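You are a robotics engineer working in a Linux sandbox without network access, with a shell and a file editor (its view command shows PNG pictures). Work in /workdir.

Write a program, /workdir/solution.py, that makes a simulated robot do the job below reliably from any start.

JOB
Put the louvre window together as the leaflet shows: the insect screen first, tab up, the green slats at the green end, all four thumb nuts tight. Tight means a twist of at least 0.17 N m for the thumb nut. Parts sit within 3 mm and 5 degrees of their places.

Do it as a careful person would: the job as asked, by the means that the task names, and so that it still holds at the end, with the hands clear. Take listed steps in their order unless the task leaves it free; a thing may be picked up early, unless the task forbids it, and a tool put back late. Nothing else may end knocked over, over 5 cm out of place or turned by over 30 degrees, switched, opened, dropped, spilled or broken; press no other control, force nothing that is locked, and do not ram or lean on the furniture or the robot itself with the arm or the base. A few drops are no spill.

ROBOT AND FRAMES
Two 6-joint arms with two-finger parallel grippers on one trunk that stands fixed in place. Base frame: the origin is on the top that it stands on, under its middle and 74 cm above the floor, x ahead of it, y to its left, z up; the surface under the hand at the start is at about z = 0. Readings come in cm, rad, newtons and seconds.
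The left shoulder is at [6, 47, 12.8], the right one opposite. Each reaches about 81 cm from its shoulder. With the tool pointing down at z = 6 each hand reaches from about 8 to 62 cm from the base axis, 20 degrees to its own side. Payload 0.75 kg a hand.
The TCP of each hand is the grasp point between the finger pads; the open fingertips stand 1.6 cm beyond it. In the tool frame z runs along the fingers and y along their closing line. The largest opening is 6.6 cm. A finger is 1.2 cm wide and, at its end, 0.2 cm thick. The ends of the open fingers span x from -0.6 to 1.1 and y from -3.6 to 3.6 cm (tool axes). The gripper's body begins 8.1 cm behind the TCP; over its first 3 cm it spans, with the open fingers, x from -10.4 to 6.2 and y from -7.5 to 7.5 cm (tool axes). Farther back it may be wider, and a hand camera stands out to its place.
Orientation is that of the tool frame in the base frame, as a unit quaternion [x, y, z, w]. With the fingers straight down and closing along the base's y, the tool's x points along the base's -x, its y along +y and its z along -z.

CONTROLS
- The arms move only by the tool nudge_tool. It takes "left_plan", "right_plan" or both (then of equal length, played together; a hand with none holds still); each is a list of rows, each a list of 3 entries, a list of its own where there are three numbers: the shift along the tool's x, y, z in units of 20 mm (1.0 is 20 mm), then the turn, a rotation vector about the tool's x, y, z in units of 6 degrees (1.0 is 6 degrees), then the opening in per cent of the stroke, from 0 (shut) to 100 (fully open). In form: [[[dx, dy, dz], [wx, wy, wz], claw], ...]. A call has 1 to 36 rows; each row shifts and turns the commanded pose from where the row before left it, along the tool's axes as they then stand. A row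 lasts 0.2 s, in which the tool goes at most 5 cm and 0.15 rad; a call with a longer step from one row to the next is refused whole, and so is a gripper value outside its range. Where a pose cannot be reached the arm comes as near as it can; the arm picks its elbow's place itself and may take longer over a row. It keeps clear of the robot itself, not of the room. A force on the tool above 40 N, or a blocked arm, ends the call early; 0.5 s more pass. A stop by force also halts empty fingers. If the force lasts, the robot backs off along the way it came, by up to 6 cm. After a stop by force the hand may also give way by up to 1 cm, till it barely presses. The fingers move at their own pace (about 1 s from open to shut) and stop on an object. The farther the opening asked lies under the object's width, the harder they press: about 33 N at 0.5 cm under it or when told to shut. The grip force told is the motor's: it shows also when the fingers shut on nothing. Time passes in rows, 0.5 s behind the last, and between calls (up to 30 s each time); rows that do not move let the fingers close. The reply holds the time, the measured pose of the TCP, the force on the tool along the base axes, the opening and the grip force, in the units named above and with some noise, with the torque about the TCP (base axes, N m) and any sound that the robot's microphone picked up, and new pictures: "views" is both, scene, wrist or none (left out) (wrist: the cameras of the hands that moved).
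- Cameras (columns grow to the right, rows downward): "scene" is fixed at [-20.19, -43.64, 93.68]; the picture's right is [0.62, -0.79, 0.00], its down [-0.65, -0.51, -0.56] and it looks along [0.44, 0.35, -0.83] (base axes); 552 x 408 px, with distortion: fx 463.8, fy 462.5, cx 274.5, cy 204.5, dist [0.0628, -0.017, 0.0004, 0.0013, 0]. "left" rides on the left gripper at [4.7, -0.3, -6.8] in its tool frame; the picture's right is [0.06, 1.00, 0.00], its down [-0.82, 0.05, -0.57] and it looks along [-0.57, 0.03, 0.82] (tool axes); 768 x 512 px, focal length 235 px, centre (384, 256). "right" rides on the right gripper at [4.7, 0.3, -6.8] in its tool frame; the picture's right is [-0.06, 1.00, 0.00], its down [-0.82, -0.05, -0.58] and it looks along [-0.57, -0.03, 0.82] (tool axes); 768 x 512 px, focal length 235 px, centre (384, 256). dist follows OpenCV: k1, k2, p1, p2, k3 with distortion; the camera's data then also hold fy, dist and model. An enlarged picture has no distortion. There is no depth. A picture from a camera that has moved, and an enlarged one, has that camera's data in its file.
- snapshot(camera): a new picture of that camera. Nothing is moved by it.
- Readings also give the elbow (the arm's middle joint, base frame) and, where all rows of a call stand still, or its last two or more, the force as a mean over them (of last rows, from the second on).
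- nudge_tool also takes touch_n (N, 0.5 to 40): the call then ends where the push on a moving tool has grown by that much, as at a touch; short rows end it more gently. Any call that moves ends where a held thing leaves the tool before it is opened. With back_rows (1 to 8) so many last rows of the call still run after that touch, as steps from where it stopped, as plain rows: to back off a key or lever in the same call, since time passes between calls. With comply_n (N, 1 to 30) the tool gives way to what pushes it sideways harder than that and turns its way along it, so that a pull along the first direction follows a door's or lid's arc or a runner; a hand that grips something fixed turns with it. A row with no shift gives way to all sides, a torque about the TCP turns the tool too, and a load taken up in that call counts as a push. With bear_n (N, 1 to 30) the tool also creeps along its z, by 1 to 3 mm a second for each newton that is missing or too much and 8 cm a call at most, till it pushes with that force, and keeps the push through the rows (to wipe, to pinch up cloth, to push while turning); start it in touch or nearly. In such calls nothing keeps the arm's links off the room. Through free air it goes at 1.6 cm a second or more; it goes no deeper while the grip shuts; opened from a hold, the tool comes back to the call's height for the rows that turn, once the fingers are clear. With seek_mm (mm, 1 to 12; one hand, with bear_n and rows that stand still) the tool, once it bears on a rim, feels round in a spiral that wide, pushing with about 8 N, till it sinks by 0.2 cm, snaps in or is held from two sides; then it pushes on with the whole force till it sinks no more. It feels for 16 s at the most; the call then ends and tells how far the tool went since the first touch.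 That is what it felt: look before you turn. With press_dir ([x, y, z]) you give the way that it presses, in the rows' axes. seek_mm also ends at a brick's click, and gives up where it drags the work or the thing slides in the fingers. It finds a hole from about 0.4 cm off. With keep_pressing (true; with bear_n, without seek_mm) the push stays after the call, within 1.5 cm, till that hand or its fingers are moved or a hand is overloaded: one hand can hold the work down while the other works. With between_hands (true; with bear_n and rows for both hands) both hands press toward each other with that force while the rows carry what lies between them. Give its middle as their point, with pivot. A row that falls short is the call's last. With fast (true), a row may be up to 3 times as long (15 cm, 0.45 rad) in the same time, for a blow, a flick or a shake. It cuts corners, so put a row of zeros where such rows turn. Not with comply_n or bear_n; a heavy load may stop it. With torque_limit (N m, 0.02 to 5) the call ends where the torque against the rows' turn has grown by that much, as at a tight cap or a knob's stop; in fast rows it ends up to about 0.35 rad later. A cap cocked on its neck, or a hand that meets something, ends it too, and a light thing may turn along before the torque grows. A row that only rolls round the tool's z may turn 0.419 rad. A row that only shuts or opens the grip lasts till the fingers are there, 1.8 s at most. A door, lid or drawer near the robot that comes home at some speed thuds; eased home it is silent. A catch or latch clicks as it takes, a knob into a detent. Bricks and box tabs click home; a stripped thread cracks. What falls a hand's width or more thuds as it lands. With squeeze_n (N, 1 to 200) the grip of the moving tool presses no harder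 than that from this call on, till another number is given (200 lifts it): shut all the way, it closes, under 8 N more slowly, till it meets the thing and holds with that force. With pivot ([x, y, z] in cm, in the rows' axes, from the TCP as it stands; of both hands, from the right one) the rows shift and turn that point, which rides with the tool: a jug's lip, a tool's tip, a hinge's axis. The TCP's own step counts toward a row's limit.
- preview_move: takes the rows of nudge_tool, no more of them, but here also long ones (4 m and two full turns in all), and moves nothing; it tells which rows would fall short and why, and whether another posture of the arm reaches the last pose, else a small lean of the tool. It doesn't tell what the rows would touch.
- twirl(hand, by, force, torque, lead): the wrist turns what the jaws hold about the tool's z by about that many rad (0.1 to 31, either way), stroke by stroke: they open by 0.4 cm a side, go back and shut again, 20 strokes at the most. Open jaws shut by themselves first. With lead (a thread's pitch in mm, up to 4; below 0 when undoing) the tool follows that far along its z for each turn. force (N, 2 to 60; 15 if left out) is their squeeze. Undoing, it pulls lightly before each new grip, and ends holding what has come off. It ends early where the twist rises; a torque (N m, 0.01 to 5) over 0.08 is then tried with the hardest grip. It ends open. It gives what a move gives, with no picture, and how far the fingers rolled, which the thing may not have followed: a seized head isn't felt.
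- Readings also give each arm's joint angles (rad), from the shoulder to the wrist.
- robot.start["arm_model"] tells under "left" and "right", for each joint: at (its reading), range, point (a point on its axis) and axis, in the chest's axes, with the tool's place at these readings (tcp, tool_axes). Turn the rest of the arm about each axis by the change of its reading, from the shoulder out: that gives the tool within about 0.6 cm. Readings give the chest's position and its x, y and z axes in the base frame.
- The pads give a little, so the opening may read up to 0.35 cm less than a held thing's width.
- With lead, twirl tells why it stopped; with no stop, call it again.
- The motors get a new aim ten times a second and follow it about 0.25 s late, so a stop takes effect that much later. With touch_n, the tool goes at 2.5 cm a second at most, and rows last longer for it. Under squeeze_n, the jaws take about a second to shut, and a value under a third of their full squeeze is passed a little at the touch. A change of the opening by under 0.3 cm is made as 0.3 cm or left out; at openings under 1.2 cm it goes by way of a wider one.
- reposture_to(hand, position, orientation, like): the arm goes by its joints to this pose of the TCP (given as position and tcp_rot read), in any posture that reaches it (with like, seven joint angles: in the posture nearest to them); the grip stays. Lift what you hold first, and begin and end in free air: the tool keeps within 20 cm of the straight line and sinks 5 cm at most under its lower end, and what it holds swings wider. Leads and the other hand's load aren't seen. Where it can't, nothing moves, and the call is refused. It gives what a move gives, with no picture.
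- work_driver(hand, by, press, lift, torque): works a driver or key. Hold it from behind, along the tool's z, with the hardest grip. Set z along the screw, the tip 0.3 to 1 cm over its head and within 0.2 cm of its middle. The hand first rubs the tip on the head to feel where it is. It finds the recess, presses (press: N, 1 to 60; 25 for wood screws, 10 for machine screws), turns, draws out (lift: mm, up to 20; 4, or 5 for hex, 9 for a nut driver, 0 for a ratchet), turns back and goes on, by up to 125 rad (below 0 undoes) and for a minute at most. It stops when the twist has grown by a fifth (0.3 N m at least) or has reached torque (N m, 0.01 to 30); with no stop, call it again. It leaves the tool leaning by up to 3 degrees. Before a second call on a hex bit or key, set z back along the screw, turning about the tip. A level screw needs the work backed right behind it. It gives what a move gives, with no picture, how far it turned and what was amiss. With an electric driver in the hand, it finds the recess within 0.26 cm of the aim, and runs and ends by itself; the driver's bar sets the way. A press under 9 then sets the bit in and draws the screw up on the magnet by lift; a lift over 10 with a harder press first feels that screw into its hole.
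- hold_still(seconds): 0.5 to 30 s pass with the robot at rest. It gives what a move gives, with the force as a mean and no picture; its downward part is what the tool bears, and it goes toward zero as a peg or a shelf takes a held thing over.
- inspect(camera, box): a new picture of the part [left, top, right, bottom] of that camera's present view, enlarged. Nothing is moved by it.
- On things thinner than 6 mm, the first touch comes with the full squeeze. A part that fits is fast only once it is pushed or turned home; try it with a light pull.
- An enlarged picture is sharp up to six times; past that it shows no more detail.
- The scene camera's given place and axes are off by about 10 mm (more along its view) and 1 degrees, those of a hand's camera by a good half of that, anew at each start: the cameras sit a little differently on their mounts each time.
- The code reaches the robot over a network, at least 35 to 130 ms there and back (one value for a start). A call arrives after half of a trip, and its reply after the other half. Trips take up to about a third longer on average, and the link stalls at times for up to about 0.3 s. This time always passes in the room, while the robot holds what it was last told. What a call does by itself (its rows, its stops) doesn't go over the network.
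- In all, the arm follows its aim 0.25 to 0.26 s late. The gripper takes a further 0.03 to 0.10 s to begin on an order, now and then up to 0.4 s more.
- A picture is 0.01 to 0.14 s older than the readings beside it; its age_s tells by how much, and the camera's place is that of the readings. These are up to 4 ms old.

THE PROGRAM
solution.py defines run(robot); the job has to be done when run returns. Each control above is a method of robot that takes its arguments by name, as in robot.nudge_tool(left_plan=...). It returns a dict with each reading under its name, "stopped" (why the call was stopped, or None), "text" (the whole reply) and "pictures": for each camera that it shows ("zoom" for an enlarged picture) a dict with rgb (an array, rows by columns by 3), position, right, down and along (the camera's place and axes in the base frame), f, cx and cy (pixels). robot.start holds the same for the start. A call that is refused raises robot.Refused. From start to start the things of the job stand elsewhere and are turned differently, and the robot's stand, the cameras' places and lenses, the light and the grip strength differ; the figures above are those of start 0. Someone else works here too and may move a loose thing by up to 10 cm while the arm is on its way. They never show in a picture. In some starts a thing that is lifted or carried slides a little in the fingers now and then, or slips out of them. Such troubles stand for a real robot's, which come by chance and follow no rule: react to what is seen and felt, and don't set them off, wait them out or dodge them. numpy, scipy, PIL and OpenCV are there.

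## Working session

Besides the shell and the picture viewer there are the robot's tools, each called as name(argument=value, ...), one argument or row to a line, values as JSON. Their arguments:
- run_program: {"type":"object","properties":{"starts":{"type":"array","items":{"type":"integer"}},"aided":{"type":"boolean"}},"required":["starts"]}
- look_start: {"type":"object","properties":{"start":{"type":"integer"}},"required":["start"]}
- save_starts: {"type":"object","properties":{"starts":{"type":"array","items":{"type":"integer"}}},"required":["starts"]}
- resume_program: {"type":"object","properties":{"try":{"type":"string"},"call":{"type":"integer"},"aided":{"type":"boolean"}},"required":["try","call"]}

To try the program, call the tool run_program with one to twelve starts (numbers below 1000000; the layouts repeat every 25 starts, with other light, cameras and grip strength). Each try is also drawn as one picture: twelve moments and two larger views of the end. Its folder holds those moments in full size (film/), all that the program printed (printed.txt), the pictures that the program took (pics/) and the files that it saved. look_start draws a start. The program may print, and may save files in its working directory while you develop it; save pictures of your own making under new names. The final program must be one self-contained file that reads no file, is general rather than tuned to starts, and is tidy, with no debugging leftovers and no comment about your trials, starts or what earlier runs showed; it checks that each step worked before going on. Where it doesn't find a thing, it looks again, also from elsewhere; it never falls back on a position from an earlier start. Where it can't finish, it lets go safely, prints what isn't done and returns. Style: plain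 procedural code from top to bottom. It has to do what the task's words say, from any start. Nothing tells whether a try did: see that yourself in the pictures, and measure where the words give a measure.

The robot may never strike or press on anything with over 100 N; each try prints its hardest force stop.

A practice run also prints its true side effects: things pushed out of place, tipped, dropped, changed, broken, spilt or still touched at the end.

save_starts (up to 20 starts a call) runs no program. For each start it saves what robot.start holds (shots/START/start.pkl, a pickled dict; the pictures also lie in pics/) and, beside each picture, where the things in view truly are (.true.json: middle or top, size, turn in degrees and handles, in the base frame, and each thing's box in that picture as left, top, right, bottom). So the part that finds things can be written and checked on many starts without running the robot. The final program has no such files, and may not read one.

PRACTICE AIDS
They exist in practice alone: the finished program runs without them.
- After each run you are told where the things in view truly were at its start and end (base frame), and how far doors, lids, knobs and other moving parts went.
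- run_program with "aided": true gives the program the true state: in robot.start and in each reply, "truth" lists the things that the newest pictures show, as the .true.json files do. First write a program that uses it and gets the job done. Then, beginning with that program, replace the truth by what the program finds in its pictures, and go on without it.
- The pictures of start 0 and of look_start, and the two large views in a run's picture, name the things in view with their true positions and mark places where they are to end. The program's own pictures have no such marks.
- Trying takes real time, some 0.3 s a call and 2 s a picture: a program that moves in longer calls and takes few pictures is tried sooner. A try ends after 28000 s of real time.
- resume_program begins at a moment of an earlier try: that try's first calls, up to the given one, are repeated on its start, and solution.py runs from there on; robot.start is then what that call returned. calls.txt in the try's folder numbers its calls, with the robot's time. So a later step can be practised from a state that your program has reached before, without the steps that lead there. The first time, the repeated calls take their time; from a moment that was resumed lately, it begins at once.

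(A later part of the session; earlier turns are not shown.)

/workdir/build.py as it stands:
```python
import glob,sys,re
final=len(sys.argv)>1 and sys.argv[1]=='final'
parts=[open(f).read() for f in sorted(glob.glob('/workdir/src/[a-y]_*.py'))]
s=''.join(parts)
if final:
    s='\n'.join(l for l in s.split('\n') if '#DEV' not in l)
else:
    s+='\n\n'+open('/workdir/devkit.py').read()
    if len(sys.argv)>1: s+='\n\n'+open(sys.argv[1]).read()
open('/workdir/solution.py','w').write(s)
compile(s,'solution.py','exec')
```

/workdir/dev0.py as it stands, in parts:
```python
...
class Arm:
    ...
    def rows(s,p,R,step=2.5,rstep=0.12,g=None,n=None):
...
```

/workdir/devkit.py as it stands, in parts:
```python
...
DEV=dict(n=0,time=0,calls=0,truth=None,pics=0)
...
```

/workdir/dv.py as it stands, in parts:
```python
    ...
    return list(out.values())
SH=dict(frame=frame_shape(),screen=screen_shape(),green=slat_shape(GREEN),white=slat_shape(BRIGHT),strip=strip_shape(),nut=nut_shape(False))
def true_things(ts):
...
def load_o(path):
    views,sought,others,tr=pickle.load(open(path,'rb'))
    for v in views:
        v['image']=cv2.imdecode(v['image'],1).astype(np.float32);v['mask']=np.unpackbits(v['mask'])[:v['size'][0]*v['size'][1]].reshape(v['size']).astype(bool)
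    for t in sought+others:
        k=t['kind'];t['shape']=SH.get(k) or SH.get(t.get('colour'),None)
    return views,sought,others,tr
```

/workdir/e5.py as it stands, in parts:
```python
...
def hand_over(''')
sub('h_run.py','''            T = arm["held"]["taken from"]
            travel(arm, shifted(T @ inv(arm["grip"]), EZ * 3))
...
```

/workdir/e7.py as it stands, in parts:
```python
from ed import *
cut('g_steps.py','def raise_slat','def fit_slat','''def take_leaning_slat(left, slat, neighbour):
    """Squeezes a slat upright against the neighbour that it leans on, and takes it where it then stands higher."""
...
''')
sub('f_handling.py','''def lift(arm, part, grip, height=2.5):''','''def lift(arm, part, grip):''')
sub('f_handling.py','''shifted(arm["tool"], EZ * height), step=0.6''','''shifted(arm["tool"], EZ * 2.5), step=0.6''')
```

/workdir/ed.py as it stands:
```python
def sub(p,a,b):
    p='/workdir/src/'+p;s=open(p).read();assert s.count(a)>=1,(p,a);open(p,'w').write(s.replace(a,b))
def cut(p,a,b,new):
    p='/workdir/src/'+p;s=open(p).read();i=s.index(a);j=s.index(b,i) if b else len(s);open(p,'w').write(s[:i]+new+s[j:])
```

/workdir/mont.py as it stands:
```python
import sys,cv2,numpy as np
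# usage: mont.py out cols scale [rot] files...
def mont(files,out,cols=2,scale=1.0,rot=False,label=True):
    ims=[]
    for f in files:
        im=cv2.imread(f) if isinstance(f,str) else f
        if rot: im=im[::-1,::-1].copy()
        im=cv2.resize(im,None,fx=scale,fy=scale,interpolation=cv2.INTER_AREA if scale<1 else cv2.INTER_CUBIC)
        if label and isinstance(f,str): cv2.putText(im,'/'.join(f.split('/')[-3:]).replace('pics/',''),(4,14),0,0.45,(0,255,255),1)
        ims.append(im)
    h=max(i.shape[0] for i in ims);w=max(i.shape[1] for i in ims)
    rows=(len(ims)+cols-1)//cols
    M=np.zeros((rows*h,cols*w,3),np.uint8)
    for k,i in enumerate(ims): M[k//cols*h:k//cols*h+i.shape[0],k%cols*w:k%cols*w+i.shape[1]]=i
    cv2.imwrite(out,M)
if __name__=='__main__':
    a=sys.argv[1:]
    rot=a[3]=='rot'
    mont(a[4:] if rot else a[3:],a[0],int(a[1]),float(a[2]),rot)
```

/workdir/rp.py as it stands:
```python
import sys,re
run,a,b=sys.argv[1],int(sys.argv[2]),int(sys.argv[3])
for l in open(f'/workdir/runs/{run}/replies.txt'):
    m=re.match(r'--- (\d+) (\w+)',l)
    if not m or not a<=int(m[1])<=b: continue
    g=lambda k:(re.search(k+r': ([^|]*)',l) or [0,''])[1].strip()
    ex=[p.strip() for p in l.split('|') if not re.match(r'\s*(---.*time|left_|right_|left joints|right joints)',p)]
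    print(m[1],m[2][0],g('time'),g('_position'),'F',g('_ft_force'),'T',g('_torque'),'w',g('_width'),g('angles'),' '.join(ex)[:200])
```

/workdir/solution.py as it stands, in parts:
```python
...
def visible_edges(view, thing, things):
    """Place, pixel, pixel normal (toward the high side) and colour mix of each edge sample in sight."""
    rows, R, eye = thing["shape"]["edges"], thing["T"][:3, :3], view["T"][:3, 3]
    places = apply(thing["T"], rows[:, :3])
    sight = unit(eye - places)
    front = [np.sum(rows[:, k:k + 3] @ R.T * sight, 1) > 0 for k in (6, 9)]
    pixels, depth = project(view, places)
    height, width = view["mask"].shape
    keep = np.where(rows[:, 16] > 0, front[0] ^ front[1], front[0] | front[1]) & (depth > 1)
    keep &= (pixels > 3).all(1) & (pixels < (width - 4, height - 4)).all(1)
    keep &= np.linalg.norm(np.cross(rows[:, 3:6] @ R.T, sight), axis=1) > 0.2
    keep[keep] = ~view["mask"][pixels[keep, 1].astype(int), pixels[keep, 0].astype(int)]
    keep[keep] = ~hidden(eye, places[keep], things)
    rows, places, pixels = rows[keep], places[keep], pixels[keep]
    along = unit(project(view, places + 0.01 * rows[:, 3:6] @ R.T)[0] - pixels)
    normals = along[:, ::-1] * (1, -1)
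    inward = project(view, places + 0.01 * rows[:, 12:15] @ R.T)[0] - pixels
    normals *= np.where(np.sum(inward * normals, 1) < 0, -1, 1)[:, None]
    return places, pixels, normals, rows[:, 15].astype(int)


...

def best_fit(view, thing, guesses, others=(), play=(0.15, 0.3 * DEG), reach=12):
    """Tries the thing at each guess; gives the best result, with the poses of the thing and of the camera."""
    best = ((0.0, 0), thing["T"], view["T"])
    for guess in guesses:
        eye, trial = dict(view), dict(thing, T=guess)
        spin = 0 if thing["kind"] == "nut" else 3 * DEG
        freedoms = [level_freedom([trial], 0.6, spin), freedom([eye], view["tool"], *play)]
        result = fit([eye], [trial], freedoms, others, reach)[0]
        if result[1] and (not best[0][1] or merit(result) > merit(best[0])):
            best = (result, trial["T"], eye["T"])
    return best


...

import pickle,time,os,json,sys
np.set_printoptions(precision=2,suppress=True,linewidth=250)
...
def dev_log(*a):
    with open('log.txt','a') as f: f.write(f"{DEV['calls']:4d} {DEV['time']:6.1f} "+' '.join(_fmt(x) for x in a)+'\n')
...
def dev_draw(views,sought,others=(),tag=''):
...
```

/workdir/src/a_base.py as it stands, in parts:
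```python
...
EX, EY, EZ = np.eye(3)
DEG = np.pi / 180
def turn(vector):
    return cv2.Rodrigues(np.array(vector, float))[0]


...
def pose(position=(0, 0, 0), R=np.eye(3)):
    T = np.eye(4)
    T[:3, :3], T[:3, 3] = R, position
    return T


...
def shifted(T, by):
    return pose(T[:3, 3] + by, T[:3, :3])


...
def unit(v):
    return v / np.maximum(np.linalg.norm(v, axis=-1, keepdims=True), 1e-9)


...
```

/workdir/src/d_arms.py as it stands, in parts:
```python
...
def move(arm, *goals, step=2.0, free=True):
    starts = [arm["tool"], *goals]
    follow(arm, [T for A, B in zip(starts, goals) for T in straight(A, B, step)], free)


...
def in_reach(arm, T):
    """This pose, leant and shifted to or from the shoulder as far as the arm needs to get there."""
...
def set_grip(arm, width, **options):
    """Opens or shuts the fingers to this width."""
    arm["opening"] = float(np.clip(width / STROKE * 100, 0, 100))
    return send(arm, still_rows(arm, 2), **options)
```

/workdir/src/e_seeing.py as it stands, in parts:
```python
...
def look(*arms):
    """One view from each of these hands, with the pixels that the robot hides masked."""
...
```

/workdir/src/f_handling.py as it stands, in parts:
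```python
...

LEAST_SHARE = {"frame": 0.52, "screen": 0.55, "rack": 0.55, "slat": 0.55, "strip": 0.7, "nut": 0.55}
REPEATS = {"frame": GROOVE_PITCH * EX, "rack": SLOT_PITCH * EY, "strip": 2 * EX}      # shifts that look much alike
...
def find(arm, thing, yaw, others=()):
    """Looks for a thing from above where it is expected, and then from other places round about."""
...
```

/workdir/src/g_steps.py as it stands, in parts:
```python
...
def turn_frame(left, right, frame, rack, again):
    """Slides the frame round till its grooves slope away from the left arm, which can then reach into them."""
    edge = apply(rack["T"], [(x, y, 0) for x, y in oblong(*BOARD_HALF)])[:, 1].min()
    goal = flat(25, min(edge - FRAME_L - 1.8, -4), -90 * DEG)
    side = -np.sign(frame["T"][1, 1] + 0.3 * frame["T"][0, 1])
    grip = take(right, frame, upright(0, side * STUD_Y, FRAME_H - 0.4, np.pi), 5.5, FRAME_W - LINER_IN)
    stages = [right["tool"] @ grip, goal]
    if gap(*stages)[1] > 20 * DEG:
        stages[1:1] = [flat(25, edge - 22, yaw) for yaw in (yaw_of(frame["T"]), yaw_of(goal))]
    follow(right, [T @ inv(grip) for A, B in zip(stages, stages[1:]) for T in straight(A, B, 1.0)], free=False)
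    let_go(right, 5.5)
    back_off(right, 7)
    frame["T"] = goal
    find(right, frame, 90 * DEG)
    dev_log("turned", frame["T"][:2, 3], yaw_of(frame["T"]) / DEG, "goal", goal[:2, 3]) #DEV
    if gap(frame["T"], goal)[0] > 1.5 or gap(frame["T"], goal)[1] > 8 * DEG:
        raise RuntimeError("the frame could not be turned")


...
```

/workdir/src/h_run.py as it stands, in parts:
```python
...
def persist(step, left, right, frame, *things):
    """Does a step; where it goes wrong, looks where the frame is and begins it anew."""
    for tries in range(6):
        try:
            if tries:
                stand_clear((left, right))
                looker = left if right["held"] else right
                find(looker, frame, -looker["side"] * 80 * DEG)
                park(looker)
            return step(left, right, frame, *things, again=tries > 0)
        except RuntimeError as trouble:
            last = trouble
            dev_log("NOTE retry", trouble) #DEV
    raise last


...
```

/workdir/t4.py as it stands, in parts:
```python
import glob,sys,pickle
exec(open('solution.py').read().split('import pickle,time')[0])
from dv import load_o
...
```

View /workdir/runs/048_start3/o/0092_3.jpg

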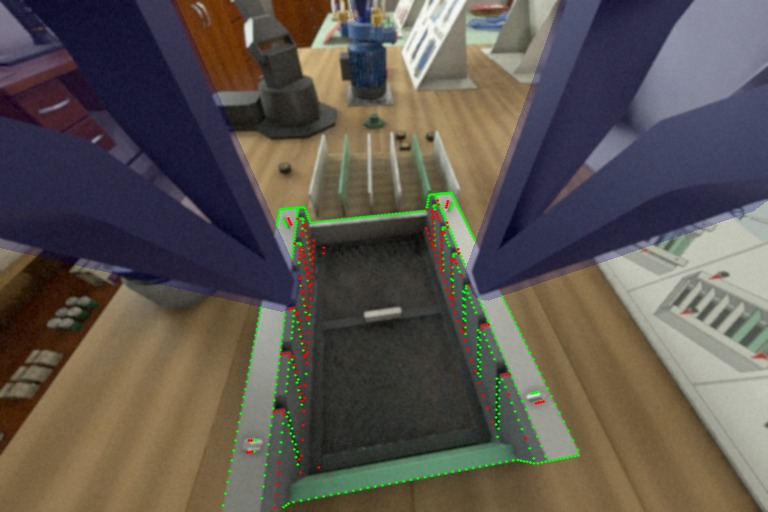

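```bash
cd /workdir && cat dv.py && cat > t5.py <<'E'
import glob,sys,re
src=open('solution.py').read().split('import pickle,time')[0]
src+='\ndef dev_log(*a): pass\ndef dev_draw(*a): pass\n'
from dv import load_o
import numpy as np
files=[]
for f in sorted(glob.glob('runs/048_*/log.txt')):
    for l in open(f):
        m=re.match(r' *(\d+) +\S+ spot frame \S+ \(\((\S+)',l)
        if m and float(m[2])<0.66: files+=glob.glob(f[:-7]+f'o/{int(m[1]):04d}_*.pkl')[:1]
for lim in (0,0.15,0.25):
    g={}
    exec(src.replace('keep = np.where(rows[:, 16] > 0, front[0] ^ front[1], front[0] | front[1]) & (depth > 1)',
      f'keep = np.where(rows[:, 16] > 0, front[0] ^ front[1], np.maximum(*[np.sum(rows[:, k:k + 3] @ R.T * sight, 1) for k in (6, 9)]) > {lim}) & (depth > 1)'),g)
    out=[]
    for f in files:
        views,sought,others,truth=load_o(f)
        th=dict(sought[0],shape=g['frame_shape']())
        r=[g['best_fit'](views[0],th,[th['T']@g['pose'](d)],[])[0][0] for d in ((0,0,0),(3.9,0,0),(0,4,0))]
        out.append(r)
    print(lim,np.round(np.array(out).T,2),sep='\n')
E
python3 t5.py
```

```text
import pickle,glob,json,time,os
for _f in ['a_base','b_shapes','c_vision']: exec(open(f'/workdir/src/{_f}.py').read())
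from mont import mont
np.set_printoptions(precision=2,suppress=True,linewidth=200)
def rpose(r,h): return pose(r[h+'_position'],Rotation.from_quat(r[h+'_tcp_rot']).as_matrix())
def mkview(pic):
    R=Rotation.from_matrix(np.array([pic['right'],pic['down'],pic['along']]).T).as_matrix()
    im=cv2.GaussianBlur(np.asarray(pic['rgb']).astype(np.float32),(0,0),0.6)
    return dict(T=pose(pic['position'],R),f=pic['f'],centre=np.array([pic['cx'],pic['cy']])-.5,image=im,mask=np.zeros(im.shape[:2],bool))
def draw(view,sought,others=(),scale=1.0,rot=True):
    im=(255*(view['image'].clip(0,255)/255)**0.7).astype(np.uint8)[:,:,::-1].copy()
    im[view['mask']]=im[view['mask']]//2+np.array([40,0,0],np.uint8)
    im=cv2.resize(im,None,fx=scale,fy=scale,interpolation=cv2.INTER_CUBIC)
    for t in sought:
        P,px,n,m=visible_edges(view,t,list(sought)+list(others))
        if not len(P): continue
        o,s=edge_candidates(view,px,n,m,3);mt=(s*np.exp(-.5*(o/0.8)**2)).max(1)
        for p,k in zip(px,mt):
            cv2.circle(im,tuple((((p+.5)*scale-.5)*16).astype(int)),int(14),(0,255,0) if k>.4 else (0,0,255),-1,cv2.LINE_AA,4)
    return im[::-1,::-1].copy() if rot else im
def calib(s,h):
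    tool=rpose(s,h);best=None
    th=dict(T=tool,shape=finger_shape(s[h+'_width']))
    for dz in (-1,0,1):
        v=mkview(s['pictures'][h]);T0=v['T'].copy();v['T']=v['T']@pose((0,0,dz))
        q=fit([v],[th],[freedom([v],v['T'],(.6,.6,.6),0)],reach=50)
        q=fit([v],[th],[freedom([v],v['T'],.2,.6*DEG)],reach=8)
        if best is None or q[0][0]>best[0]: best=(q[0][0],v)
    return inv(T0)@best[1]['T']
def truth(k):
    out={}
    for f in glob.glob(f'/workdir/shots/{k}/pics/*.true.json'):
        d=json.load(open(f)); d=d if isinstance(d,list) else d['things']
        for t in d: out[(t['name'],tuple(t['centre']))]=t
    return list(out.values())
SH=dict(frame=frame_shape(),screen=screen_shape(),green=slat_shape(GREEN),white=slat_shape(BRIGHT),strip=strip_shape(),nut=nut_shape(False))
def true_things(ts):
    out=[]
    for t in ts:
        c=t['centre'];y=t['yaw']*DEG;n=t['name']
        if n=='louvre frame': out.append(dict(kind='frame',T=flat(c[0],c[1],y+np.pi/2)))
        if n=='insect screen': out.append(dict(kind='screen',T=flat(c[0],c[1],y+np.pi/2,t['foot_top_z'][0])))
        if n.endswith(' slat'): out.append(dict(kind=n.split()[0],T=flat(c[0],c[1],y,c[2]-2.8)))
        if n=='cover strip': out.append(dict(kind='strip',T=flat(c[0],c[1],y+np.pi/2,c[2]-.4)))
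        if n=='thumb nut': out.append(dict(kind='nut',T=flat(c[0],c[1],y,t['foot_top_z'][0])))
        if n=='slat board': out.append(dict(kind='board',T=flat(c[0],c[1],y),shape=dict(edges=None,boxes=np.array([[(-9.7,-12.2,0),(9.7,12.2,1.8)]]))))
    for t in out:
        if 'shape' not in t: t['shape']=SH[t['kind']]
    return out

def load_o(path):
    views,sought,others,tr=pickle.load(open(path,'rb'))
    for v in views:
        v['image']=cv2.imdecode(v['image'],1).astype(np.float32);v['mask']=np.unpackbits(v['mask'])[:v['size'][0]*v['size'][1]].reshape(v['size']).astype(bool)
    for t in sought+others:
        k=t['kind'];t['shape']=SH.get(k) or SH.get(t.get('colour'),None)
    return views,sought,others,tr
0
[[0.62 0.51 0.51 0.51 0.61 0.51 0.62 0.5  0.59 0.58 0.6  0.5 ]
 [0.53 0.38 0.39 0.44 0.49 0.44 0.51 0.42 0.49 0.46 0.49 0.41]
 [0.11 0.24 0.15 0.15 0.17 0.2  0.24 0.14 0.17 0.21 0.18 0.14]]
0.15
[[0.62 0.51 0.51 0.51 0.61 0.51 0.62 0.5  0.59 0.58 0.6  0.5 ]
 [0.53 0.38 0.39 0.44 0.49 0.44 0.51 0.42 0.49 0.46 0.49 0.41]
 [0.11 0.24 0.18 0.17 0.19 0.2  0.24 0.16 0.18 0.19 0.19 0.16]]
0.25
[[0.62 0.54 0.52 0.51 0.62 0.52 0.63 0.52 0.61 0.59 0.61 0.51]
 [0.53 0.39 0.39 0.44 0.49 0.45 0.51 0.43 0.5  0.47 0.49 0.41]
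 [0.07 0.26 0.18 0.18 0.19 0.24 0.27 0.16 0.19 0.24 0.2  0.17]]
```

```bash
cd /workdir && python3 - <<'E'
from ed import *
sub('g_steps.py','find(right, frame, 90 * DEG)','find(right, frame, 55 * DEG)')
sub('h_run.py','-looker["side"] * 80 * DEG','-looker["side"] * 55 * DEG')
sub('f_handling.py','"frame": 0.52','"frame": 0.48')
E
cat > xdrop.py <<'E'
_lift=lift
DROPPED=set();RNG=[]
def lift(arm,part,grip):
    _lift(arm,part,grip)
    if not RNG: RNG.append(np.random.default_rng(SEED+int(abs(part['T'][0,3])*1000)))
    rng=RNG[0]
    if id(part) in DROPPED or part['kind'] not in KINDS: return
    DROPPED.add(id(part));DEV.setdefault('keep',[]).append(part)
    if rng.uniform()>KINDS[part['kind']]: return
    h=rng.uniform(2,9);side=rng.normal(size=3)*(0.12,0.12,0)*(1+h/4)
    T=in_reach(arm,shifted(arm['tool'],EZ*h+side))@pose(R=turn(rng.normal(size=3)*1.5*DEG))
    if rng.uniform()<FAR:
        T=in_reach(arm,shifted(T,EZ*(15-T[2,3])));move(arm,T)
        T=in_reach(arm,shifted(T,unit((np.array([25,-6,15])-T[:3,3]))*rng.uniform(2,14)))
    move(arm,T)
    arm['held']=None;w=arm['width']
    set_grip(arm,w+1.2);set_grip(arm,0)
    part['T']=arm['tool']@arm['grip']
    look(arm)
    ts=[t for t in DEV['truth'] if part['kind'] in t['name'] and 'board' not in t['name'] and 'rest' not in t['name'] and 'cover nut' not in t['name']]
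    t=min(ts,key=lambda t:np.hypot(*(np.array(t['centre'][:2])-T[:2,3]))-10*(t['tilt']>8 and t['centre'][1]>9 and part['kind']=='slat')) if ts else None
    dev_log('NOTE DROP',part['kind'],T[:3,3].round(0),t and (t['centre'],t['yaw'],t['tilt'],t['foot_top_z']))
    raise RuntimeError('dropped')
def dev_summary():
    for l in open('log.txt').read().split('\n'):
        if ('STOP' in l and 'torque grew' not in l) or 'FAILED' in l or ('NOTE' in l and 'retry dropped' not in l and 'located' not in l): print(l[:4]+l[11:120].replace('.00','').replace('NOTE ',''))
E
(echo "SEED=1;FAR=0.35;KINDS=dict(screen=1,strip=1,nut=0.6)"; cat xdrop.py) > x14.py; python3 build.py x14.py
```

```text
(no output)
```

run_program(
  starts=[4,5,9,10,11,13],
  aided=true,
)

```text
start 4: the program ran to its end; ended at 1865 s after 997 calls; force stops 0; side effects: none; picture: runs/049_start4/film.png
truly, at the start (base frame, cm): louvre frame middle [31.8, -4.4, 4.4], turned -90.0 degrees; insect screen middle [35.0, -25.2, 1.0], turned -90.0 degrees; white slat middle [20.4, 20.0, 3.3], turned -85.0 degrees; white slat middle [28.7, 20.7, 3.3], turned -85.0 degrees; white slat middle [32.9, 21.1, 3.3], turned -85.0 degrees; white slat middle [41.3, 21.9, 3.3], turned -85.0 degrees; green slat middle [24.6, 20.3, 3.3], turned -85.0 degrees; green slat middle [37.1, 21.5, 3.3], turned -85.0 degrees; cover strip middle [35.5, -41.0, 1.6], turned -106.0 degrees; cover strip middle [33.8, -47.0, 1.6], turned -106.0 degrees; thumb nut middle [11.2, 29.4, 0.8], turned -10.0 degrees; thumb nut middle [18.6, 38.1, 0.8], turned 109.0 degrees; thumb nut middle [34.0, 37.1, 0.8], turned -100.0 degrees; thumb nut middle [42.9, 41.0, 0.8], turned 62.0 degrees; slat board middle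 [30.8, 20.9, 0.9], turned -85.0 degrees; leaflet middle [61.6, -11.3, 13.3], turned -98.0 degrees
truly, at the end (base frame, cm): louvre frame middle [24.9, -6.5, 4.4], turned 180.0 degrees; insect screen middle [25.0, -6.6, 1.5], turned -180.0 degrees; white slat middle [24.8, -8.4, 4.8], turned 0.0 degrees; white slat middle [24.9, -4.5, 4.8], turned 0.0 degrees; white slat middle [24.8, -0.6, 4.8], turned 0.0 degrees; white slat middle [24.8, 3.3, 4.8], turned 0.0 degrees; green slat middle [24.8, -16.2, 4.8], turned 0.0 degrees; green slat middle [24.9, -12.3, 4.8], turned 0.0 degrees; cover strip middle [34.4, -6.4, 7.6], turned 0.0 degrees; cover strip middle [15.4, -6.4, 7.6], turned 0.0 degrees; thumb nut middle [12.4, 30.0, 1.3], turned -75.0 degrees; thumb nut middle [34.4, -16.5, 8.8], turned 76.0 degrees; thumb nut middle [34.4, 3.5, 8.8], turned 169.0 degrees; thumb nut middle [15.4, -16.5, 8.8], turned -42.0 degrees; corroded impeller middle [26.0, 48.0, 1.2], turned -70.0 degrees; strip rest middle [34.7, -44.0, 0.6], turned -106.0 degrees
Stopped, as a thumb nut was not found. Not done: the thumb nuts.
  62 DROP screen [35 -25 7] ((34.80 -25.30 1) -89 0 (0 1.90))
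 286 DROP strip [33 -40 10] ((35 -40.80 1.60) -107 0 (1.20 2))
 344 DROP strip [31 -39 15] ((31.60 -41.80 1.60) -111 0 (1.20 2))
 405 DROP nut [34 37 10] ((34.40 37.20 0.80) -93 0 (0 1.60))
 641 DROP nut [18 38 13] ((18.70 38 0.80) 107 0 (0 1.60))
 667 to the board [18.31 37.97] -7.43 False
 800 DROP nut [10 29 8] ((12.40 30 1.30) -75 90 (-0.40 2.90))
 839 retry a thumb nut was not found
 877 retry a thumb nut was not found
 915 retry a thumb nut was not found
 953 retry a thumb nut was not found
 991 retry a thumb nut was not found
 991 FAILED a thumb nut was not found

start 5: the program ran to its end; ended at 927 s after 464 calls; force stops 5, the hardest at 46 N; side effects: none; picture: runs/049_start5/film.png
truly, at the start (base frame, cm): louvre frame middle [34.3, -4.0, 4.4], turned -91.0 degrees; insect screen middle [35.0, -28.0, 1.0], turned -94.0 degrees; white slat middle [18.6, 20.0, 3.3], turned -92.0 degrees; white slat middle [27.0, 19.8, 3.3], turned -92.0 degrees; white slat middle [31.2, 19.6, 3.3], turned -92.0 degrees; white slat middle [39.6, 19.4, 3.3], turned -92.0 degrees; green slat middle [22.8, 19.9, 3.3], turned -92.0 degrees; green slat middle [35.4, 19.5, 3.3], turned -92.0 degrees; cover strip middle [30.9, -41.7, 1.6], turned -92.0 degrees; cover strip middle [30.7, -47.9, 1.6], turned -92.0 degrees; thumb nut middle [28.6, 41.2, 0.8], turned 173.0 degrees; thumb nut middle [24.9, 35.6, 0.8], turned -88.0 degrees; thumb nut middle [35.7, 40.0, 0.8], turned -74.0 degrees; thumb nut middle [35.7, 33.9, 0.8], turned -4.0 degrees; slat board middle [29.1, 19.7, 0.9], turned -92.0 degrees; leaflet middle [61.7, -10.4, 13.3], turned -92.0 degrees
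truly, at the end (base frame, cm): louvre frame middle [24.9, -6.3, 4.4], turned 179.0 degrees; insect screen middle [25.0, -6.3, 1.5], turned 179.0 degrees; white slat middle [25.0, -8.2, 4.8], turned -1.0 degrees; white slat middle [24.9, -4.3, 4.8], turned -1.0 degrees; white slat middle [24.9, -0.4, 4.8], turned -1.0 degrees; white slat middle [25.0, 3.5, 4.8], turned -1.0 degrees; green slat middle [24.7, -16.0, 4.8], turned -1.0 degrees; green slat middle [24.8, -12.1, 4.8], turned -1.0 degrees; cover strip middle [30.2, -33.8, 0.4], turned -91.0 degrees; cover strip middle [34.4, -6.3, 7.6], turned -1.0 degrees; thumb nut middle [28.6, 41.2, 0.8], turned 173.0 degrees; thumb nut middle [24.9, 35.6, 0.8], turned -88.0 degrees; thumb nut middle [35.7, 40.0, 0.8], turned -74.0 degrees; thumb nut middle [35.7, 33.9, 0.8], turned -4.0 degrees; strip rest middle [30.8, -44.8, 0.6], turned -92.0 degrees; corroded impeller middle [26.0, 48.0, 1.2], turned -70.0 degrees
Stopped, as the right hand was stopped on its way. Not done: the cover strips, the thumb nuts.
  62 DROP screen [35 -28 8] ((35.20 -28.10 1) -93 0 (0 1.90))
 137 slid slat [-0.57 -0.03 -0.51] [-0.47 8.81 0.09]
 283 DROP strip [28 -33 15] ((30.20 -33.80 0.40) -91 0 (0 0.80))
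 339 retry the strip was not found
 361 STOP right stopped in row 8 (right hand): the force on the tool passed its limit at 44 N (the readings are f
 362 retry the right hand was stopped on its way
 385 STOP right stopped in row 9 (right hand): the force on the tool passed its limit at 46 N (the readings are f
 386 retry the right hand was stopped on its way
 409 STOP right stopped in row 8 (right hand): the force on the tool passed its limit at 46 N (the readings are f
 410 retry the right hand was stopped on its way
 432 STOP right stopped in row 10 (right hand): the force on the tool passed its limit at 41 N (the readings are 
 433 retry the right hand was stopped on its way
 456 STOP right stopped in row 8 (right hand): the force on the tool passed its limit at 44 N (the readings are f
 457 retry the right hand was stopped on its way
 457 FAILED the right hand was stopped on its way

start 9: the program ran to its end; ended at 991 s after 485 calls; force stops 5, the hardest at 47 N; side effects: none; picture: runs/049_start9/film.png
truly, at the start (base frame, cm): louvre frame middle [36.6, -3.6, 4.4], turned -93.0 degrees; insect screen middle [38.8, -25.4, 1.0], turned -89.0 degrees; white slat middle [26.3, 21.8, 3.3], turned -95.0 degrees; white slat middle [34.7, 21.1, 3.3], turned -95.0 degrees; white slat middle [38.8, 20.8, 3.3], turned -95.0 degrees; white slat middle [47.2, 20.1, 3.3], turned -95.0 degrees; green slat middle [30.5, 21.5, 3.3], turned -95.0 degrees; green slat middle [43.0, 20.5, 3.3], turned -95.0 degrees; cover strip middle [36.3, -39.8, 1.6], turned -79.0 degrees; cover strip middle [37.5, -45.9, 1.6], turned -79.0 degrees; thumb nut middle [17.4, 26.0, 0.8], turned -122.0 degrees; thumb nut middle [19.9, 32.0, 0.8], turned -101.0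 degrees; thumb nut middle [22.7, 38.6, 0.8], turned -128.0 degrees; thumb nut middle [33.9, 38.1, 0.8], turned 160.0 degrees; slat board middle [36.7, 21.0, 0.9], turned -95.0 degrees; leaflet middle [66.3, -13.4, 13.3], turned -85.0 degrees
truly, at the end (base frame, cm): louvre frame middle [24.3, -5.3, 4.4], turned -178.0 degrees; insect screen middle [24.5, -5.3, 1.5], turned -178.0 degrees; white slat middle [24.3, -7.2, 4.8], turned 2.0 degrees; white slat middle [24.2, -3.3, 4.8], turned 2.0 degrees; white slat middle [24.3, 0.6, 4.8], turned 2.0 degrees; white slat middle [23.9, 4.5, 4.8], turned 2.0 degrees; green slat middle [24.7, -15.0, 4.8], turned 2.0 degrees; green slat middle [24.6, -11.1, 4.8], turned 2.0 degrees; cover strip middle [34.7, -34.5, 0.4], turned -82.0 degrees; cover strip middle [33.7, -4.9, 7.6], turned 2.0 degrees; thumb nut middle [17.4, 26.0, 0.8], turned -122.0 degrees; thumb nut middle [19.9, 32.0, 0.8], turned -101.0 degrees; thumb nut middle [22.7, 38.6, 0.8], turned -128.0 degrees; thumb nut middle [33.9, 38.1, 0.8], turned 160.0 degrees; corroded impeller middle [26.0, 48.0, 1.2], turned -70.0 degrees; strip rest middle [36.9, -42.8, 0.6], turned -79.0 degrees
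Stopped, as the right hand was stopped on its way. Not done: the cover strips, the thumb nuts.
  62 DROP screen [39 -25 7] ((38.20 -25.60 1) -87 0 (0 1.90))
  83 retry the screen is no longer where it was
 277 slid slat [-0.77 0.01 -0.93] [0.03 11.62 0.36]
 303 DROP strip [35 -39 14] ((36.20 -38.80 1.60) -80 0 (1.20 2))
 361 DROP strip [34 -34 15] ((34.70 -34.50 0.40) -82 0 (0 0.80))
 383 STOP right stopped in row 9 (right hand): the force on the tool passed its limit at 43 N (the readings are f
 384 retry the right hand was stopped on its way
 407 STOP right stopped in row 8 (right hand): the force on the tool passed its limit at 47 N (the readings are f
 408 retry the right hand was stopped on its way
 430 STOP right stopped in row 9 (right hand): the force on the tool passed its limit at 43 N (the readings are f
 431 retry the right hand was stopped on its way
 454 STOP right stopped in row 9 (right hand): the force on the tool passed its limit at 44 N (the readings are f
 455 retry the right hand was stopped on its way
 477 STOP right stopped in row 10 (right hand): the force on the tool passed its limit at 43 N (the readings are 
 478 retry the right hand was stopped on its way
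 478 FAILED the right hand was stopped on its way

start 10: the program ran to its end; ended at 2404 s after 1228 calls; force stops 0; side effects: none; picture: runs/049_start10/film.png
truly, at the start (base frame, cm): louvre frame middle [31.0, -7.7, 4.4], turned -85.0 degrees; insect screen middle [35.7, -30.5, 1.0], turned -85.0 degrees; white slat middle [21.2, 16.1, 3.3], turned -90.0 degrees; white slat middle [29.6, 16.1, 3.3], turned -90.0 degrees; white slat middle [33.8, 16.1, 3.3], turned -90.0 degrees; white slat middle [42.2, 16.1, 3.3], turned -90.0 degrees; green slat middle [25.4, 16.1, 3.3], turned -90.0 degrees; green slat middle [38.0, 16.1, 3.3], turned -90.0 degrees; cover strip middle [32.6, -46.5, 1.6], turned -88.0 degrees; cover strip middle [32.8, -52.6, 1.6], turned -88.0 degrees; thumb nut middle [5.2, 13.9, 0.8], turned 167.0 degrees; thumb nut middle [30.2, 35.4, 0.8], turned -99.0 degrees; thumb nut middle [24.5, 32.5, 0.8], turned -52.0 degrees; thumb nut middle [52.1, 18.8, 0.8], turned -121.0 degrees; slat board middle [31.7, 16.1, 0.9], turned -90.0 degrees; leaflet middle [64.9, -20.9, 13.3], turned -96.0 degrees
truly, at the end (base frame, cm): louvre frame middle [24.6, -8.3, 4.4], turned -173.0 degrees; insect screen middle [24.6, -8.2, 1.5], turned -173.0 degrees; white slat middle [24.8, -10.2, 4.8], turned 7.0 degrees; white slat middle [24.3, -6.3, 4.8], turned 7.0 degrees; white slat middle [23.8, -2.4, 4.8], turned 7.0 degrees; white slat middle [23.4, 1.5, 4.8], turned 7.0 degrees; green slat middle [25.7, -17.9, 4.8], turned 7.0 degrees; green slat middle [25.2, -14.0, 4.8], turned 7.0 degrees; cover strip middle [33.9, -7.0, 7.6], turned 7.0 degrees; cover strip middle [15.2, -9.3, 7.6], turned 7.0 degrees; thumb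 nut middle [35.2, -17.0, 8.8], turned 151.0 degrees; thumb nut middle [32.8, 2.8, 8.8], turned 179.0 degrees; thumb nut middle [16.4, -19.4, 8.8], turned -115.0 degrees; thumb nut middle [38.8, -12.4, 0.8], turned -108.0 degrees; cover nut middle [27.7, 57.3, 16.7], turned -90.0 degrees; corroded impeller middle [26.0, 43.0, 1.2], turned -70.0 degrees
Stopped, as a thumb nut was not found. Not done: the thumb nuts.
  58 STOP right stopped in row 6 (right hand): the held thing left the tool; the commanded pose is now the measur
  59 lost screen [36.10 -30.45 4.96] from [36 -30.49 -0.15]
  59 retry the screen slipped out of the fingers
  89 DROP screen [36 -31 12] ((35.40 -30.50 1) -85 0 (0 1.90))
 152 retry the frame could not be turned
 336 DROP strip [30 -47 9] ((32.70 -46.60 1.60) -86 0 (1.20 2))
 393 DROP strip [31 -53 10] ((32.70 -52.60 1.60) -91 0 (1.20 2))
 557 DROP nut [25 32 10] ((24.10 32.60 0.80) -52 0 (0 1.60))
 691 DROP nut [52 19 9] ((52.10 19.20 0.80) -120 0 (0 1.60))
 924 retry the nut is not where it should be
1062 retry a thumb nut was not found
1094 retry a thumb nut was not found
1126 retry a thumb nut was not found
1158 retry a thumb nut was not found
1190 retry a thumb nut was not found
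1222 retry a thumb nut was not found
1222 FAILED a thumb nut was not found

start 11: the program ran to its end; ended at 1720 s after 870 calls; force stops 0; side effects: none; picture: runs/049_start11/film.png
truly, at the start (base frame, cm): louvre frame middle [28.4, -2.8, 4.4], turned -83.0 degrees; insect screen middle [28.1, -28.1, 1.0], turned -91.0 degrees; white slat middle [15.9, 22.2, 3.3], turned -93.0 degrees; white slat middle [24.2, 21.8, 3.3], turned -93.0 degrees; white slat middle [28.4, 21.5, 3.3], turned -93.0 degrees; white slat middle [36.8, 21.1, 3.3], turned -93.0 degrees; green slat middle [20.0, 22.0, 3.3], turned -93.0 degrees; green slat middle [32.6, 21.3, 3.3], turned -93.0 degrees; cover strip middle [33.6, -41.7, 1.6], turned -81.0 degrees; cover strip middle [34.6, -47.8, 1.6], turned -81.0 degrees; thumb nut middle [1.4, 26.8, 0.8], turned 87.0 degrees; thumb nut middle [19.0, 39.1, 0.8], turned -125.0 degrees; thumb nut middle [39.5, 35.9, 0.8], turned -125.0 degrees; thumb nut middle [46.1, 30.3, 0.8], turned 65.0 degrees; slat board middle [26.3, 21.6, 0.9], turned -93.0 degrees; leaflet middle [57.1, -14.3, 13.3], turned -83.0 degrees
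truly, at the end (base frame, cm): louvre frame middle [24.1, -3.5, 4.4], turned -172.0 degrees; insect screen middle [24.2, -3.4, 1.5], turned -172.0 degrees; white slat middle [24.4, -5.3, 4.8], turned 8.0 degrees; white slat middle [23.8, -1.5, 4.8], turned 8.0 degrees; white slat middle [23.4, 2.4, 4.8], turned 8.0 degrees; white slat middle [22.8, 6.3, 4.8], turned 8.0 degrees; green slat middle [25.4, -13.1, 4.8], turned 8.0 degrees; green slat middle [24.8, -9.2, 4.8], turned 8.0 degrees; cover strip middle [33.5, -2.1, 7.6], turned 8.0 degrees; cover strip middle [14.7, -4.7, 7.6], turned 8.0 degrees; thumb nut middle [13.4, 5.2, 8.8], turned 92.0 degrees; thumb nut middle [16.0, -14.6, 8.8], turned -177.0 degrees; thumb nut middle [34.8, -12.1, 8.8], turned 173.0 degrees; thumb nut middle [32.2, 7.7, 8.8], turned -33.0 degrees; corroded impeller middle [21.0, 48.0, 1.2], turned -70.0 degrees; slat board middle [26.3, 21.7, 0.9], turned -93.0 degrees
The louvre window is together.
  62 DROP screen [28 -28 11] ((27.90 -28.70 1) -89 0 (0 1.90))
 124 retry the frame could not be turned
 306 DROP strip [32 -42 9] ((33.60 -41.90 1.60) -76 0 (1.20 2))
 365 DROP strip [33 -48 8] ((34.60 -47.60 1.60) -75 0 (1.20 2))
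 428 DROP nut [35 23 15] ((34.30 23.10 2.60) -114 0 (1.80 3.40))
 537 DROP nut [20 30 15] ((19.60 29.80 2.60) -130 0 (1.80 3.40))
 778 DROP nut [1 27 13] ((1.50 26.90 0.80) 98 0 (0 1.60))

start 13: the program ran to its end; ended at 1800 s after 937 calls; force stops 0; side effects: none; picture: runs/049_start13/film.png
truly, at the start (base frame, cm): louvre frame middle [27.4, -7.3, 4.4], turned 102.0 degrees; insect screen middle [35.0, -30.2, 1.0], turned -90.0 degrees; white slat middle [21.4, 19.8, 3.3], turned -94.0 degrees; white slat middle [29.8, 19.3, 3.3], turned -94.0 degrees; white slat middle [34.0, 19.0, 3.3], turned -94.0 degrees; white slat middle [42.4, 18.5, 3.3], turned -94.0 degrees; green slat middle [25.6, 19.6, 3.3], turned -94.0 degrees; green slat middle [38.2, 18.8, 3.3], turned -94.0 degrees; cover strip middle [34.4, -42.3, 1.6], turned -93.0 degrees; cover strip middle [34.1, -48.5, 1.6], turned -93.0 degrees; thumb nut middle [1.5, 21.7, 0.8], turned -9.0 degrees; thumb nut middle [28.6, 33.9, 0.8], turned -55.0 degrees; thumb nut middle [35.3, 34.7, 0.8], turned 136.0 degrees; thumb nut middle [43.3, 38.7, 0.8], turned -33.0 degrees; slat board middle [31.9, 19.2, 0.9], turned -94.0 degrees; leaflet middle [62.8, -25.1, 13.3], turned -98.0 degrees
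truly, at the end (base frame, cm): louvre frame middle [25.2, -7.1, 4.4], turned 176.0 degrees; insect screen middle [25.2, -6.9, 1.5], turned -4.0 degrees; white slat middle [25.1, -9.0, 4.8], turned -4.0 degrees; white slat middle [25.4, -5.1, 4.8], turned -4.0 degrees; white slat middle [25.6, -1.2, 4.8], turned -4.0 degrees; white slat middle [25.8, 2.7, 4.8], turned -4.0 degrees; green slat middle [24.5, -16.7, 4.8], turned -4.0 degrees; green slat middle [24.8, -12.8, 4.8], turned -4.0 degrees; cover strip middle [15.6, -6.3, 7.6], turned -4.0 degrees; cover strip middle [34.6, -7.6, 7.6], turned -4.0 degrees; thumb nut middle [16.4, 3.6, 8.8], turned -20.0 degrees; thumb nut middle [35.3, 2.3, 8.8], turned 169.0 degrees; thumb nut middle [34.0, -17.7, 8.8], turned -117.0 degrees; thumb nut middle [15.1, -16.4, 8.8], turned -138.0 degrees; cover nut middle [27.7, 57.3, 16.7], turned -90.0 degrees; corroded impeller middle [26.0, 43.0, 1.2], turned -70.0 degrees
The louvre window is together.
  53 retry the screen is no longer where it was
  83 DROP screen [25 -30 11] ((24.90 -29.80 1) -92 0 (0 1.90))
 144 retry the frame could not be turned
 335 DROP strip [32 -48 12] ((34.20 -48.50 1.60) -94 0 (1.20 2))
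 366 slid strip [-0.19 0.07 0.12] [9.27 -0.08 -0.03]
 396 DROP strip [32 -42 9] ((34.20 -42.60 1.60) -94 0 (1.20 2))
 460 DROP nut [33 27 15] ((32.80 23.40 2.60) -167 180 (1.80 3.40))
 699 to the board [32.51 23.56] 0 True
```

```bash
cd /workdir && grep -v "  locate\|tint" runs/049_start9/log.txt | sed -n '/^ 361/,/^ 408/p' | cut -c1-180; python3 rp.py 049_start9 380 383;  grep -v "  locate\|tint" runs/049_start5/log.txt | sed -n '/^ 283/,/^ 362/p' | cut -c1-180; grep "  locate" runs/049_start5/log.txt | awk '$1<340' | sort -k4 -r | head -5| cut -c1-150; echo; sed -n '/^ 8[6-9][0-9]/p;/^ 9[0-9][0-9]/p' runs/049_start10/log.txt | cut -c1-220 | tail -42
```

```text
 361  740.8 NOTE DROP strip [34.00 -34.00 15.00] ((34.70 -34.50 0.40) -82.00 0 (0.00 0.80))
 361  740.8 NOTE retry dropped
 370  754.3 spot frame 211.75 ((0.79 365 [25.22 -4.90] -87.55) (0.79 365 [25.22 -4.90] -87.57) (0.78 373 [25.23 -4.92] -87.65))
 378  769.7 NOTE located strip (0.89 333) [35.73 -34.18 0.06] [-14.99 -1.05 8.94]
 378  769.7 left strip [38.56 28.68 7.17]
 381  779.8 spot strip 77.00 ((0.85 140 [35.81 -34.33] 8.80))
 382  782.7   settle [0.11 0.12 0.70] [4.86 -17.59 -4.63 6.23 8.80 -4.28]
 383  785.4   settle [0.06 0.30 0.73] [10.72 -16.70 -5.48 7.36 9.88 -1.27]
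 383  785.4 STOP right stopped in row 9 (right hand): the force on the tool passed its limit at 43 N (the readings are from after the stop); the commanded pose is now the measured 
 384  787.6 NOTE retry the right hand was stopped on its way
 394  803.9 spot frame 211.75 ((0.77 384 [25.19 -4.93] -87.70) (0.77 384 [25.19 -4.94] -87.68) (0.76 341 [25.20 -4.95] -87.77))
 402  819.2 NOTE located strip (0.90 332) [35.73 -34.18 0.07] [-15.16 -0.96 9.05]
 402  819.2 left strip [38.47 28.79 7.17]
 405  829.2 spot strip 75.90 ((0.86 140 [35.82 -34.34] 8.72))
 406  832.1   settle [0.13 0.25 0.69] [8.80 -16.65 -4.04 4.74 5.16 -4.35]
 407  834.8   settle [0.21 0.10 0.66] [8.01 -18.07 -1.70 9.03 17.69 -3.13]
 407  834.8 STOP right stopped in row 8 (right hand): the force on the tool passed its limit at 47 N (the readings are from after the stop); the commanded pose is now the measured 
 408  836.9 NOTE retry the right hand was stopped on its way
380 r 779.0 [32.72, -33.74, 6.53] F [-0.7, -0.4, -0.6] T [0.03, -0.09, 0.02] w 3.99 [0.639, 0.066, 0.0, 2.103, -0.291, 1.166, 0.618] 
381 r 779.8 [32.72, -33.74, 6.54] F [-1.5, -1.1, -0.7] T [0.06, -0.07, 0.05] w 3.99 [0.637, 0.066, 0.0, 2.101, -0.291, 1.166, 0.618] 
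382 r 782.7 [33.13, -34.93, 2.4] F [-5.4, 2.6, 26.4] T [0.41, 0.48, -0.01] w 3.9 [0.6, 0.136, 0.0, 2.178, -0.325, 1.002, 0.635] 
383 r 785.4 [33.05, -34.76, 2.39] F [-10.4, 3.0, 32.3] T [0.71, 0.47, 0.05] w 3.9 [0.606, 0.136, 0.0, 2.176, -0.323, 1.002, 0.637] 
 283  576.6 NOTE DROP strip [28.00 -33.00 15.00] ((30.20 -33.80 0.40) -91.00 0 (0.00 0.80))
 283  576.6 NOTE retry dropped
 292  590.0 spot frame 250.80 ((0.76 438 [25.08 -6.12] -90.67) (0.76 438 [25.08 -6.12] -90.65) (0.60 488 [24.97 -10.04] -90.53))
 300  605.3 NOTE located strip (0.93 328) [30.87 -47.86 1.21] [-1.29 0.17 -1.76]
 300  605.3 left strip [51.48 13.23 6.01]
 303  614.2 spot strip 75.35 ((0.93 137 [30.94 -47.96] -1.80))
 304  617.1   settle [0.03 0.12 0.05] [-1.76 -0.33 -1.52 -4.70 2.68 9.67]
 306  618.7 spot strip 69.30 ((0.94 126 [30.89 -48.00] -1.94))
 306  618.7 gripped strip [-0.09 -0.06 -0.09]
 307  620.0   width 3.02
 313  634.7 relate strip ((0.72 713) (0.86 220)) off place [0.11 -0.09 3.20] [0.77 0.30 0.56] grip [-2.14 0.02 1.75] [-0.44 0.08 -0.27] frame [24.86 -6.09 -0.01] [0.19 0.26 -90.76]
 314  637.7   settle [0.07 0.03 0.30] [-1.00 6.06 -2.22 -0.28 3.34 -1.35]
 317  641.7 relate strip ((0.66 574) (0.91 212)) off place [-0.03 0.16 0.53] [-0.09 0.46 0.04] grip [-2.13 0.02 1.75] [-0.09 -0.06 0.00] frame [24.97 -6.08 0.04] [0.42 0.69 -90.56]
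 317  641.7 entered strip [1.15 0.99] (-0.60 -4.10 -2.20)
 322  648.0 relate strip ((0.75 685) (0.90 301)) off place [0.04 -0.01 0.07] [-0.63 -0.11 -0.06] grip [-2.16 0.08 8.02] [0.55 -0.15 0.15] frame [24.87 -6.11 -0.01] [-0.01 0.23 -90.
 322  648.0 left strip [0.04 0.02 0.09]
 324  653.0 SAVED strip-1
 327  660.5 spot strip 94.60 ((0.45 162 [30.71 -33.77] -0.37) (0.45 162 [30.72 -33.84] -0.49) (0.45 162 [29.60 -33.89] -0.52))
 330  664.9 spot strip 92.40 ((0.55 129 [29.67 -33.87] -0.56) (0.47 112 [26.14 -33.83] -0.63) (0.47 112 [26.17 -33.86] -0.51))
 333  669.4 spot strip 61.60 ((0.63 172 [30.50 -33.62] -0.41) (0.47 172 [29.74 -33.81] -0.60) (0.47 172 [29.51 -33.75] -0.72))
 336  673.7 spot strip 91.85 ((0.44 119 [30.29 -33.94] 1.22) (0.43 120 [30.30 -34.07] 1.15) (0.42 123 [29.49 -34.42] -0.45))
 339  678.2 spot strip 94.60 ((0.44 165 [30.88 -34.21] -0.54) (0.43 165 [29.82 -34.25] -0.57) (0.43 165 [30.01 -34.26] -0.58))
 339  678.2 NOTE retry the strip was not found
 348  691.8 spot frame 199.10 ((0.75 363 [24.98 -6.12] -90.54) (0.75 363 [24.99 -6.12] -90.56) (0.62 398 [24.93 -10.03] -90.50))
 356  706.9 NOTE located strip (0.87 294) [30.29 -33.72 0.01] [-14.50 0.16 -0.43]
 356  706.9 left strip [37.54 25.06 7.21]
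 359  717.2 spot strip 76.45 ((0.84 139 [30.27 -33.82] -0.47))
 360  720.1   settle [0.08 0.17 0.61] [4.16 -13.35 -8.78 6.81 13.03 -5.59]
 361  722.8   settle [0.06 0.20 0.60] [5.30 -16.67 -4.24 6.09 6.27 -5.35]
 361  722.8 STOP right stopped in row 8 (right hand): the force on the tool passed its limit at 44 N (the readings are from after the stop); the commanded pose is now the measured 
 362  724.9 NOTE retry the right hand was stopped on its way
 300  605.3   locate (0.93 328) [30.88 -47.86 1.27] [-0.88 0.24 -1.78] from [31.04 -48.43 4.00]
 300  605.3   locate (0.93 328) [30.87 -47.87 1.19] [-1.50 0.12 -1.76] from [31.04 -48.43 0.00]
 300  605.3   locate (0.93 328) [30.87 -47.86 1.21] [-1.29 0.17 -1.76] from [30.79 -47.93 1.20]
 300  605.3   locate (0.93 328) [30.87 -47.85 1.22] [-1.26 0.17 -1.76] from [30.79 -47.68 1.20]
 300  605.3   locate (0.93 328) [30.87 -47.83 1.27] [-0.80 0.26 -1.77] from [30.54 -46.68 4.00]

 904 1794.1 stroke [36.42 -12.93 10.21] 2.30 2.35 (-1.40 -1.30 0.90) (0.04 -0.07 0.03)
 908 1802.0   settle [0.07 0.01 0.16] [1.15 4.34 -1.42 0.33 2.72 3.00]
 910 1804.2   width 2.35
 911 1809.6 stroke [36.39 -12.88 9.92] 2.29 2.35 (1.90 1.60 0.00) (-0.09 0.03 0.02)
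 915 1816.3   width 2.38
 916 1821.5 stroke [36.50 -12.81 10.04] 2.30 2.38 (0.80 -0.30 0.70) (0.05 -0.03 0.02)
 920 1828.4   width 0.00
 924 1833.1 relate nut ((0.49 432) (0.02 86)) off place [1.35 0.11 -0.18] [-0.19 0.49 -7.41] grip [-0.18 0.14 5.40] [0.01 -0.23 -0.00] frame [24.55 -4.30 0.12] [0.35 -0.05 -82.48]
 924 1833.1 relate nut ((0.52 527) (0.08 82)) off place [2.60 -0.01 -0.99] [-0.23 3.69 -7.36] grip [1.00 0.08 6.35] [0.26 -3.57 -0.16] frame [24.49 -4.29 0.08] [0.24 0.08 -82.37]
 924 1833.1 relate nut ((0.51 465) (0.03 82)) off place [1.65 0.05 0.15] [0.49 11.24 -7.45] grip [0.11 0.13 5.14] [0.03 -11.11 -0.00] frame [24.51 -4.29 0.09] [0.27 0.04 -82.44]
 924 1833.1 relate nut ((0.48 431) (0.02 86)) off place [1.64 0.06 -0.07] [-0.75 -8.91 -7.40] grip [0.10 0.14 5.40] [0.00 8.92 -0.00] frame [24.50 -4.29 0.08] [0.13 0.13 -82.46]
 924 1833.1 NOTE retry the nut is not where it should be
 935 1859.9 spot frame 157.85 ((0.70 342 [25.14 -8.04] -82.18) (0.70 322 [25.09 -8.03] -82.27) (0.55 360 [25.68 -11.91] -82.15))
 940 1871.2   nut 32 0.83 [5.44 13.83 0.00] 
 943 1877.2   nut 22 0.90 [5.41 13.61 0.00] 
 946 1882.8 spot nut 24.20 ((0.76 44 [5.44 13.73] 0.00) (0.76 44 [5.44 13.74] 0.00))
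 947 1885.7   settle [0.05 0.07 0.02] [-3.39 -0.36 1.14 2.42 -0.30 -0.09]
 949 1887.3 spot nut 24.20 ((0.69 44 [5.45 13.69] 0.00))
 949 1887.3 gripped nut [0.11 0.04 -0.03]
 950 1888.9   width 2.35
 956 1903.1 relate nut ((0.79 389) (0.68 54)) off place [0.20 0.06 2.63] [1.88 -0.55 0.01] grip [-0.08 0.01 1.96] [-1.60 0.12 -0.00] frame [25.09 -8.19 -0.07] [-0.15 0.01 -82.33]
 956 1903.1 relate nut ((0.79 390) (0.69 54)) off place [0.21 0.07 2.64] [2.24 -1.15 0.01] grip [-0.07 0.02 1.96] [-1.97 0.71 0.01] frame [25.08 -8.19 -0.07] [-0.16 0.01 -82.33]
 956 1903.1 relate nut ((0.79 390) (0.68 54)) off place [0.20 0.08 2.64] [2.64 -0.87 0.00] grip [-0.06 0.02 1.95] [-2.37 0.43 0.02] frame [25.08 -8.19 -0.07] [-0.16 0.02 -82.33]
 956 1903.1 relate nut ((0.79 389) (0.68 54)) off place [0.20 0.05 2.63] [1.63 -0.73 0.03] grip [-0.09 0.01 1.97] [-1.35 0.30 -0.02] frame [25.09 -8.19 -0.07] [-0.15 0.00 -82.33]
 957 1906.6   settle [0.03 0.04 0.29] [1.05 3.83 2.75 -0.62 -2.86 2.62]
 967 1924.6 spot nut 24.20 ((0.84 44 [15.16 -5.24] 0.00) (0.84 44 [15.16 -5.24] 0.00))
 968 1927.5   settle [0.06 0.05 0.13] [0.72 3.44 -0.86 -4.68 2.43 -0.02]
 969 1930.1   settle [0.03 0.03 0.06] [0.62 -0.82 3.03 -2.73 -5.50 4.91]
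 971 1931.9 spot nut 24.20 ((0.72 44 [15.13 -5.22] 0.00))
 971 1931.9 gripped nut [0.01 -0.01 0.07]
 972 1933.2   width 2.38
 978 1946.0 relate nut ((0.69 496) (0.73 58)) off place [0.12 0.02 3.91] [-1.12 0.03 -0.33] grip [0.03 -0.01 1.88] [1.28 -0.08 0.00] frame [25.00 -8.05 -0.06] [-0.14 0.11 -82.36]
 979 1949.0   settle [0.06 0.10 0.05] [1.85 -0.10 1.76 1.40 -0.36 1.14]
 980 1951.6   settle [0.01 0.01 0.03] [-0.67 0.83 -0.31 1.40 0.89 -4.18]
 983 1954.7 relate nut ((0.67 448) (0.78 56)) off place [-0.09 -0.10 0.52] [-1.24 0.27 -0.16] grip [0.17 -0.00 1.85] [1.50 -0.10 0.00] frame [25.05 -8.08 -0.07] [-0.26 -0.13 -82.18]
 983 1954.7 started [-0.09 -0.10 -0.28] (-2.60 -0.40 10.30)
 984 1959.0 stroke [35.78 -17.10 10.19] 2.29 2.35 (-4.90 -7.40 9.50) (0.01 0.02 0.06)
 988 1965.7   width 2.38
 990 1972.0 stroke [35.73 -16.87 10.14] 2.29 2.38 (-0.70 0.80 3.40) (-0.09 -0.07 0.03)
 994 1978.7   width 2.41
 995 1983.9 stroke [35.76 -16.89 10.16] 2.29 2.41 (1.10 0.60 0.20) (-0.09 -0.10 0.05)
 999 1990.6   width 2.35
```

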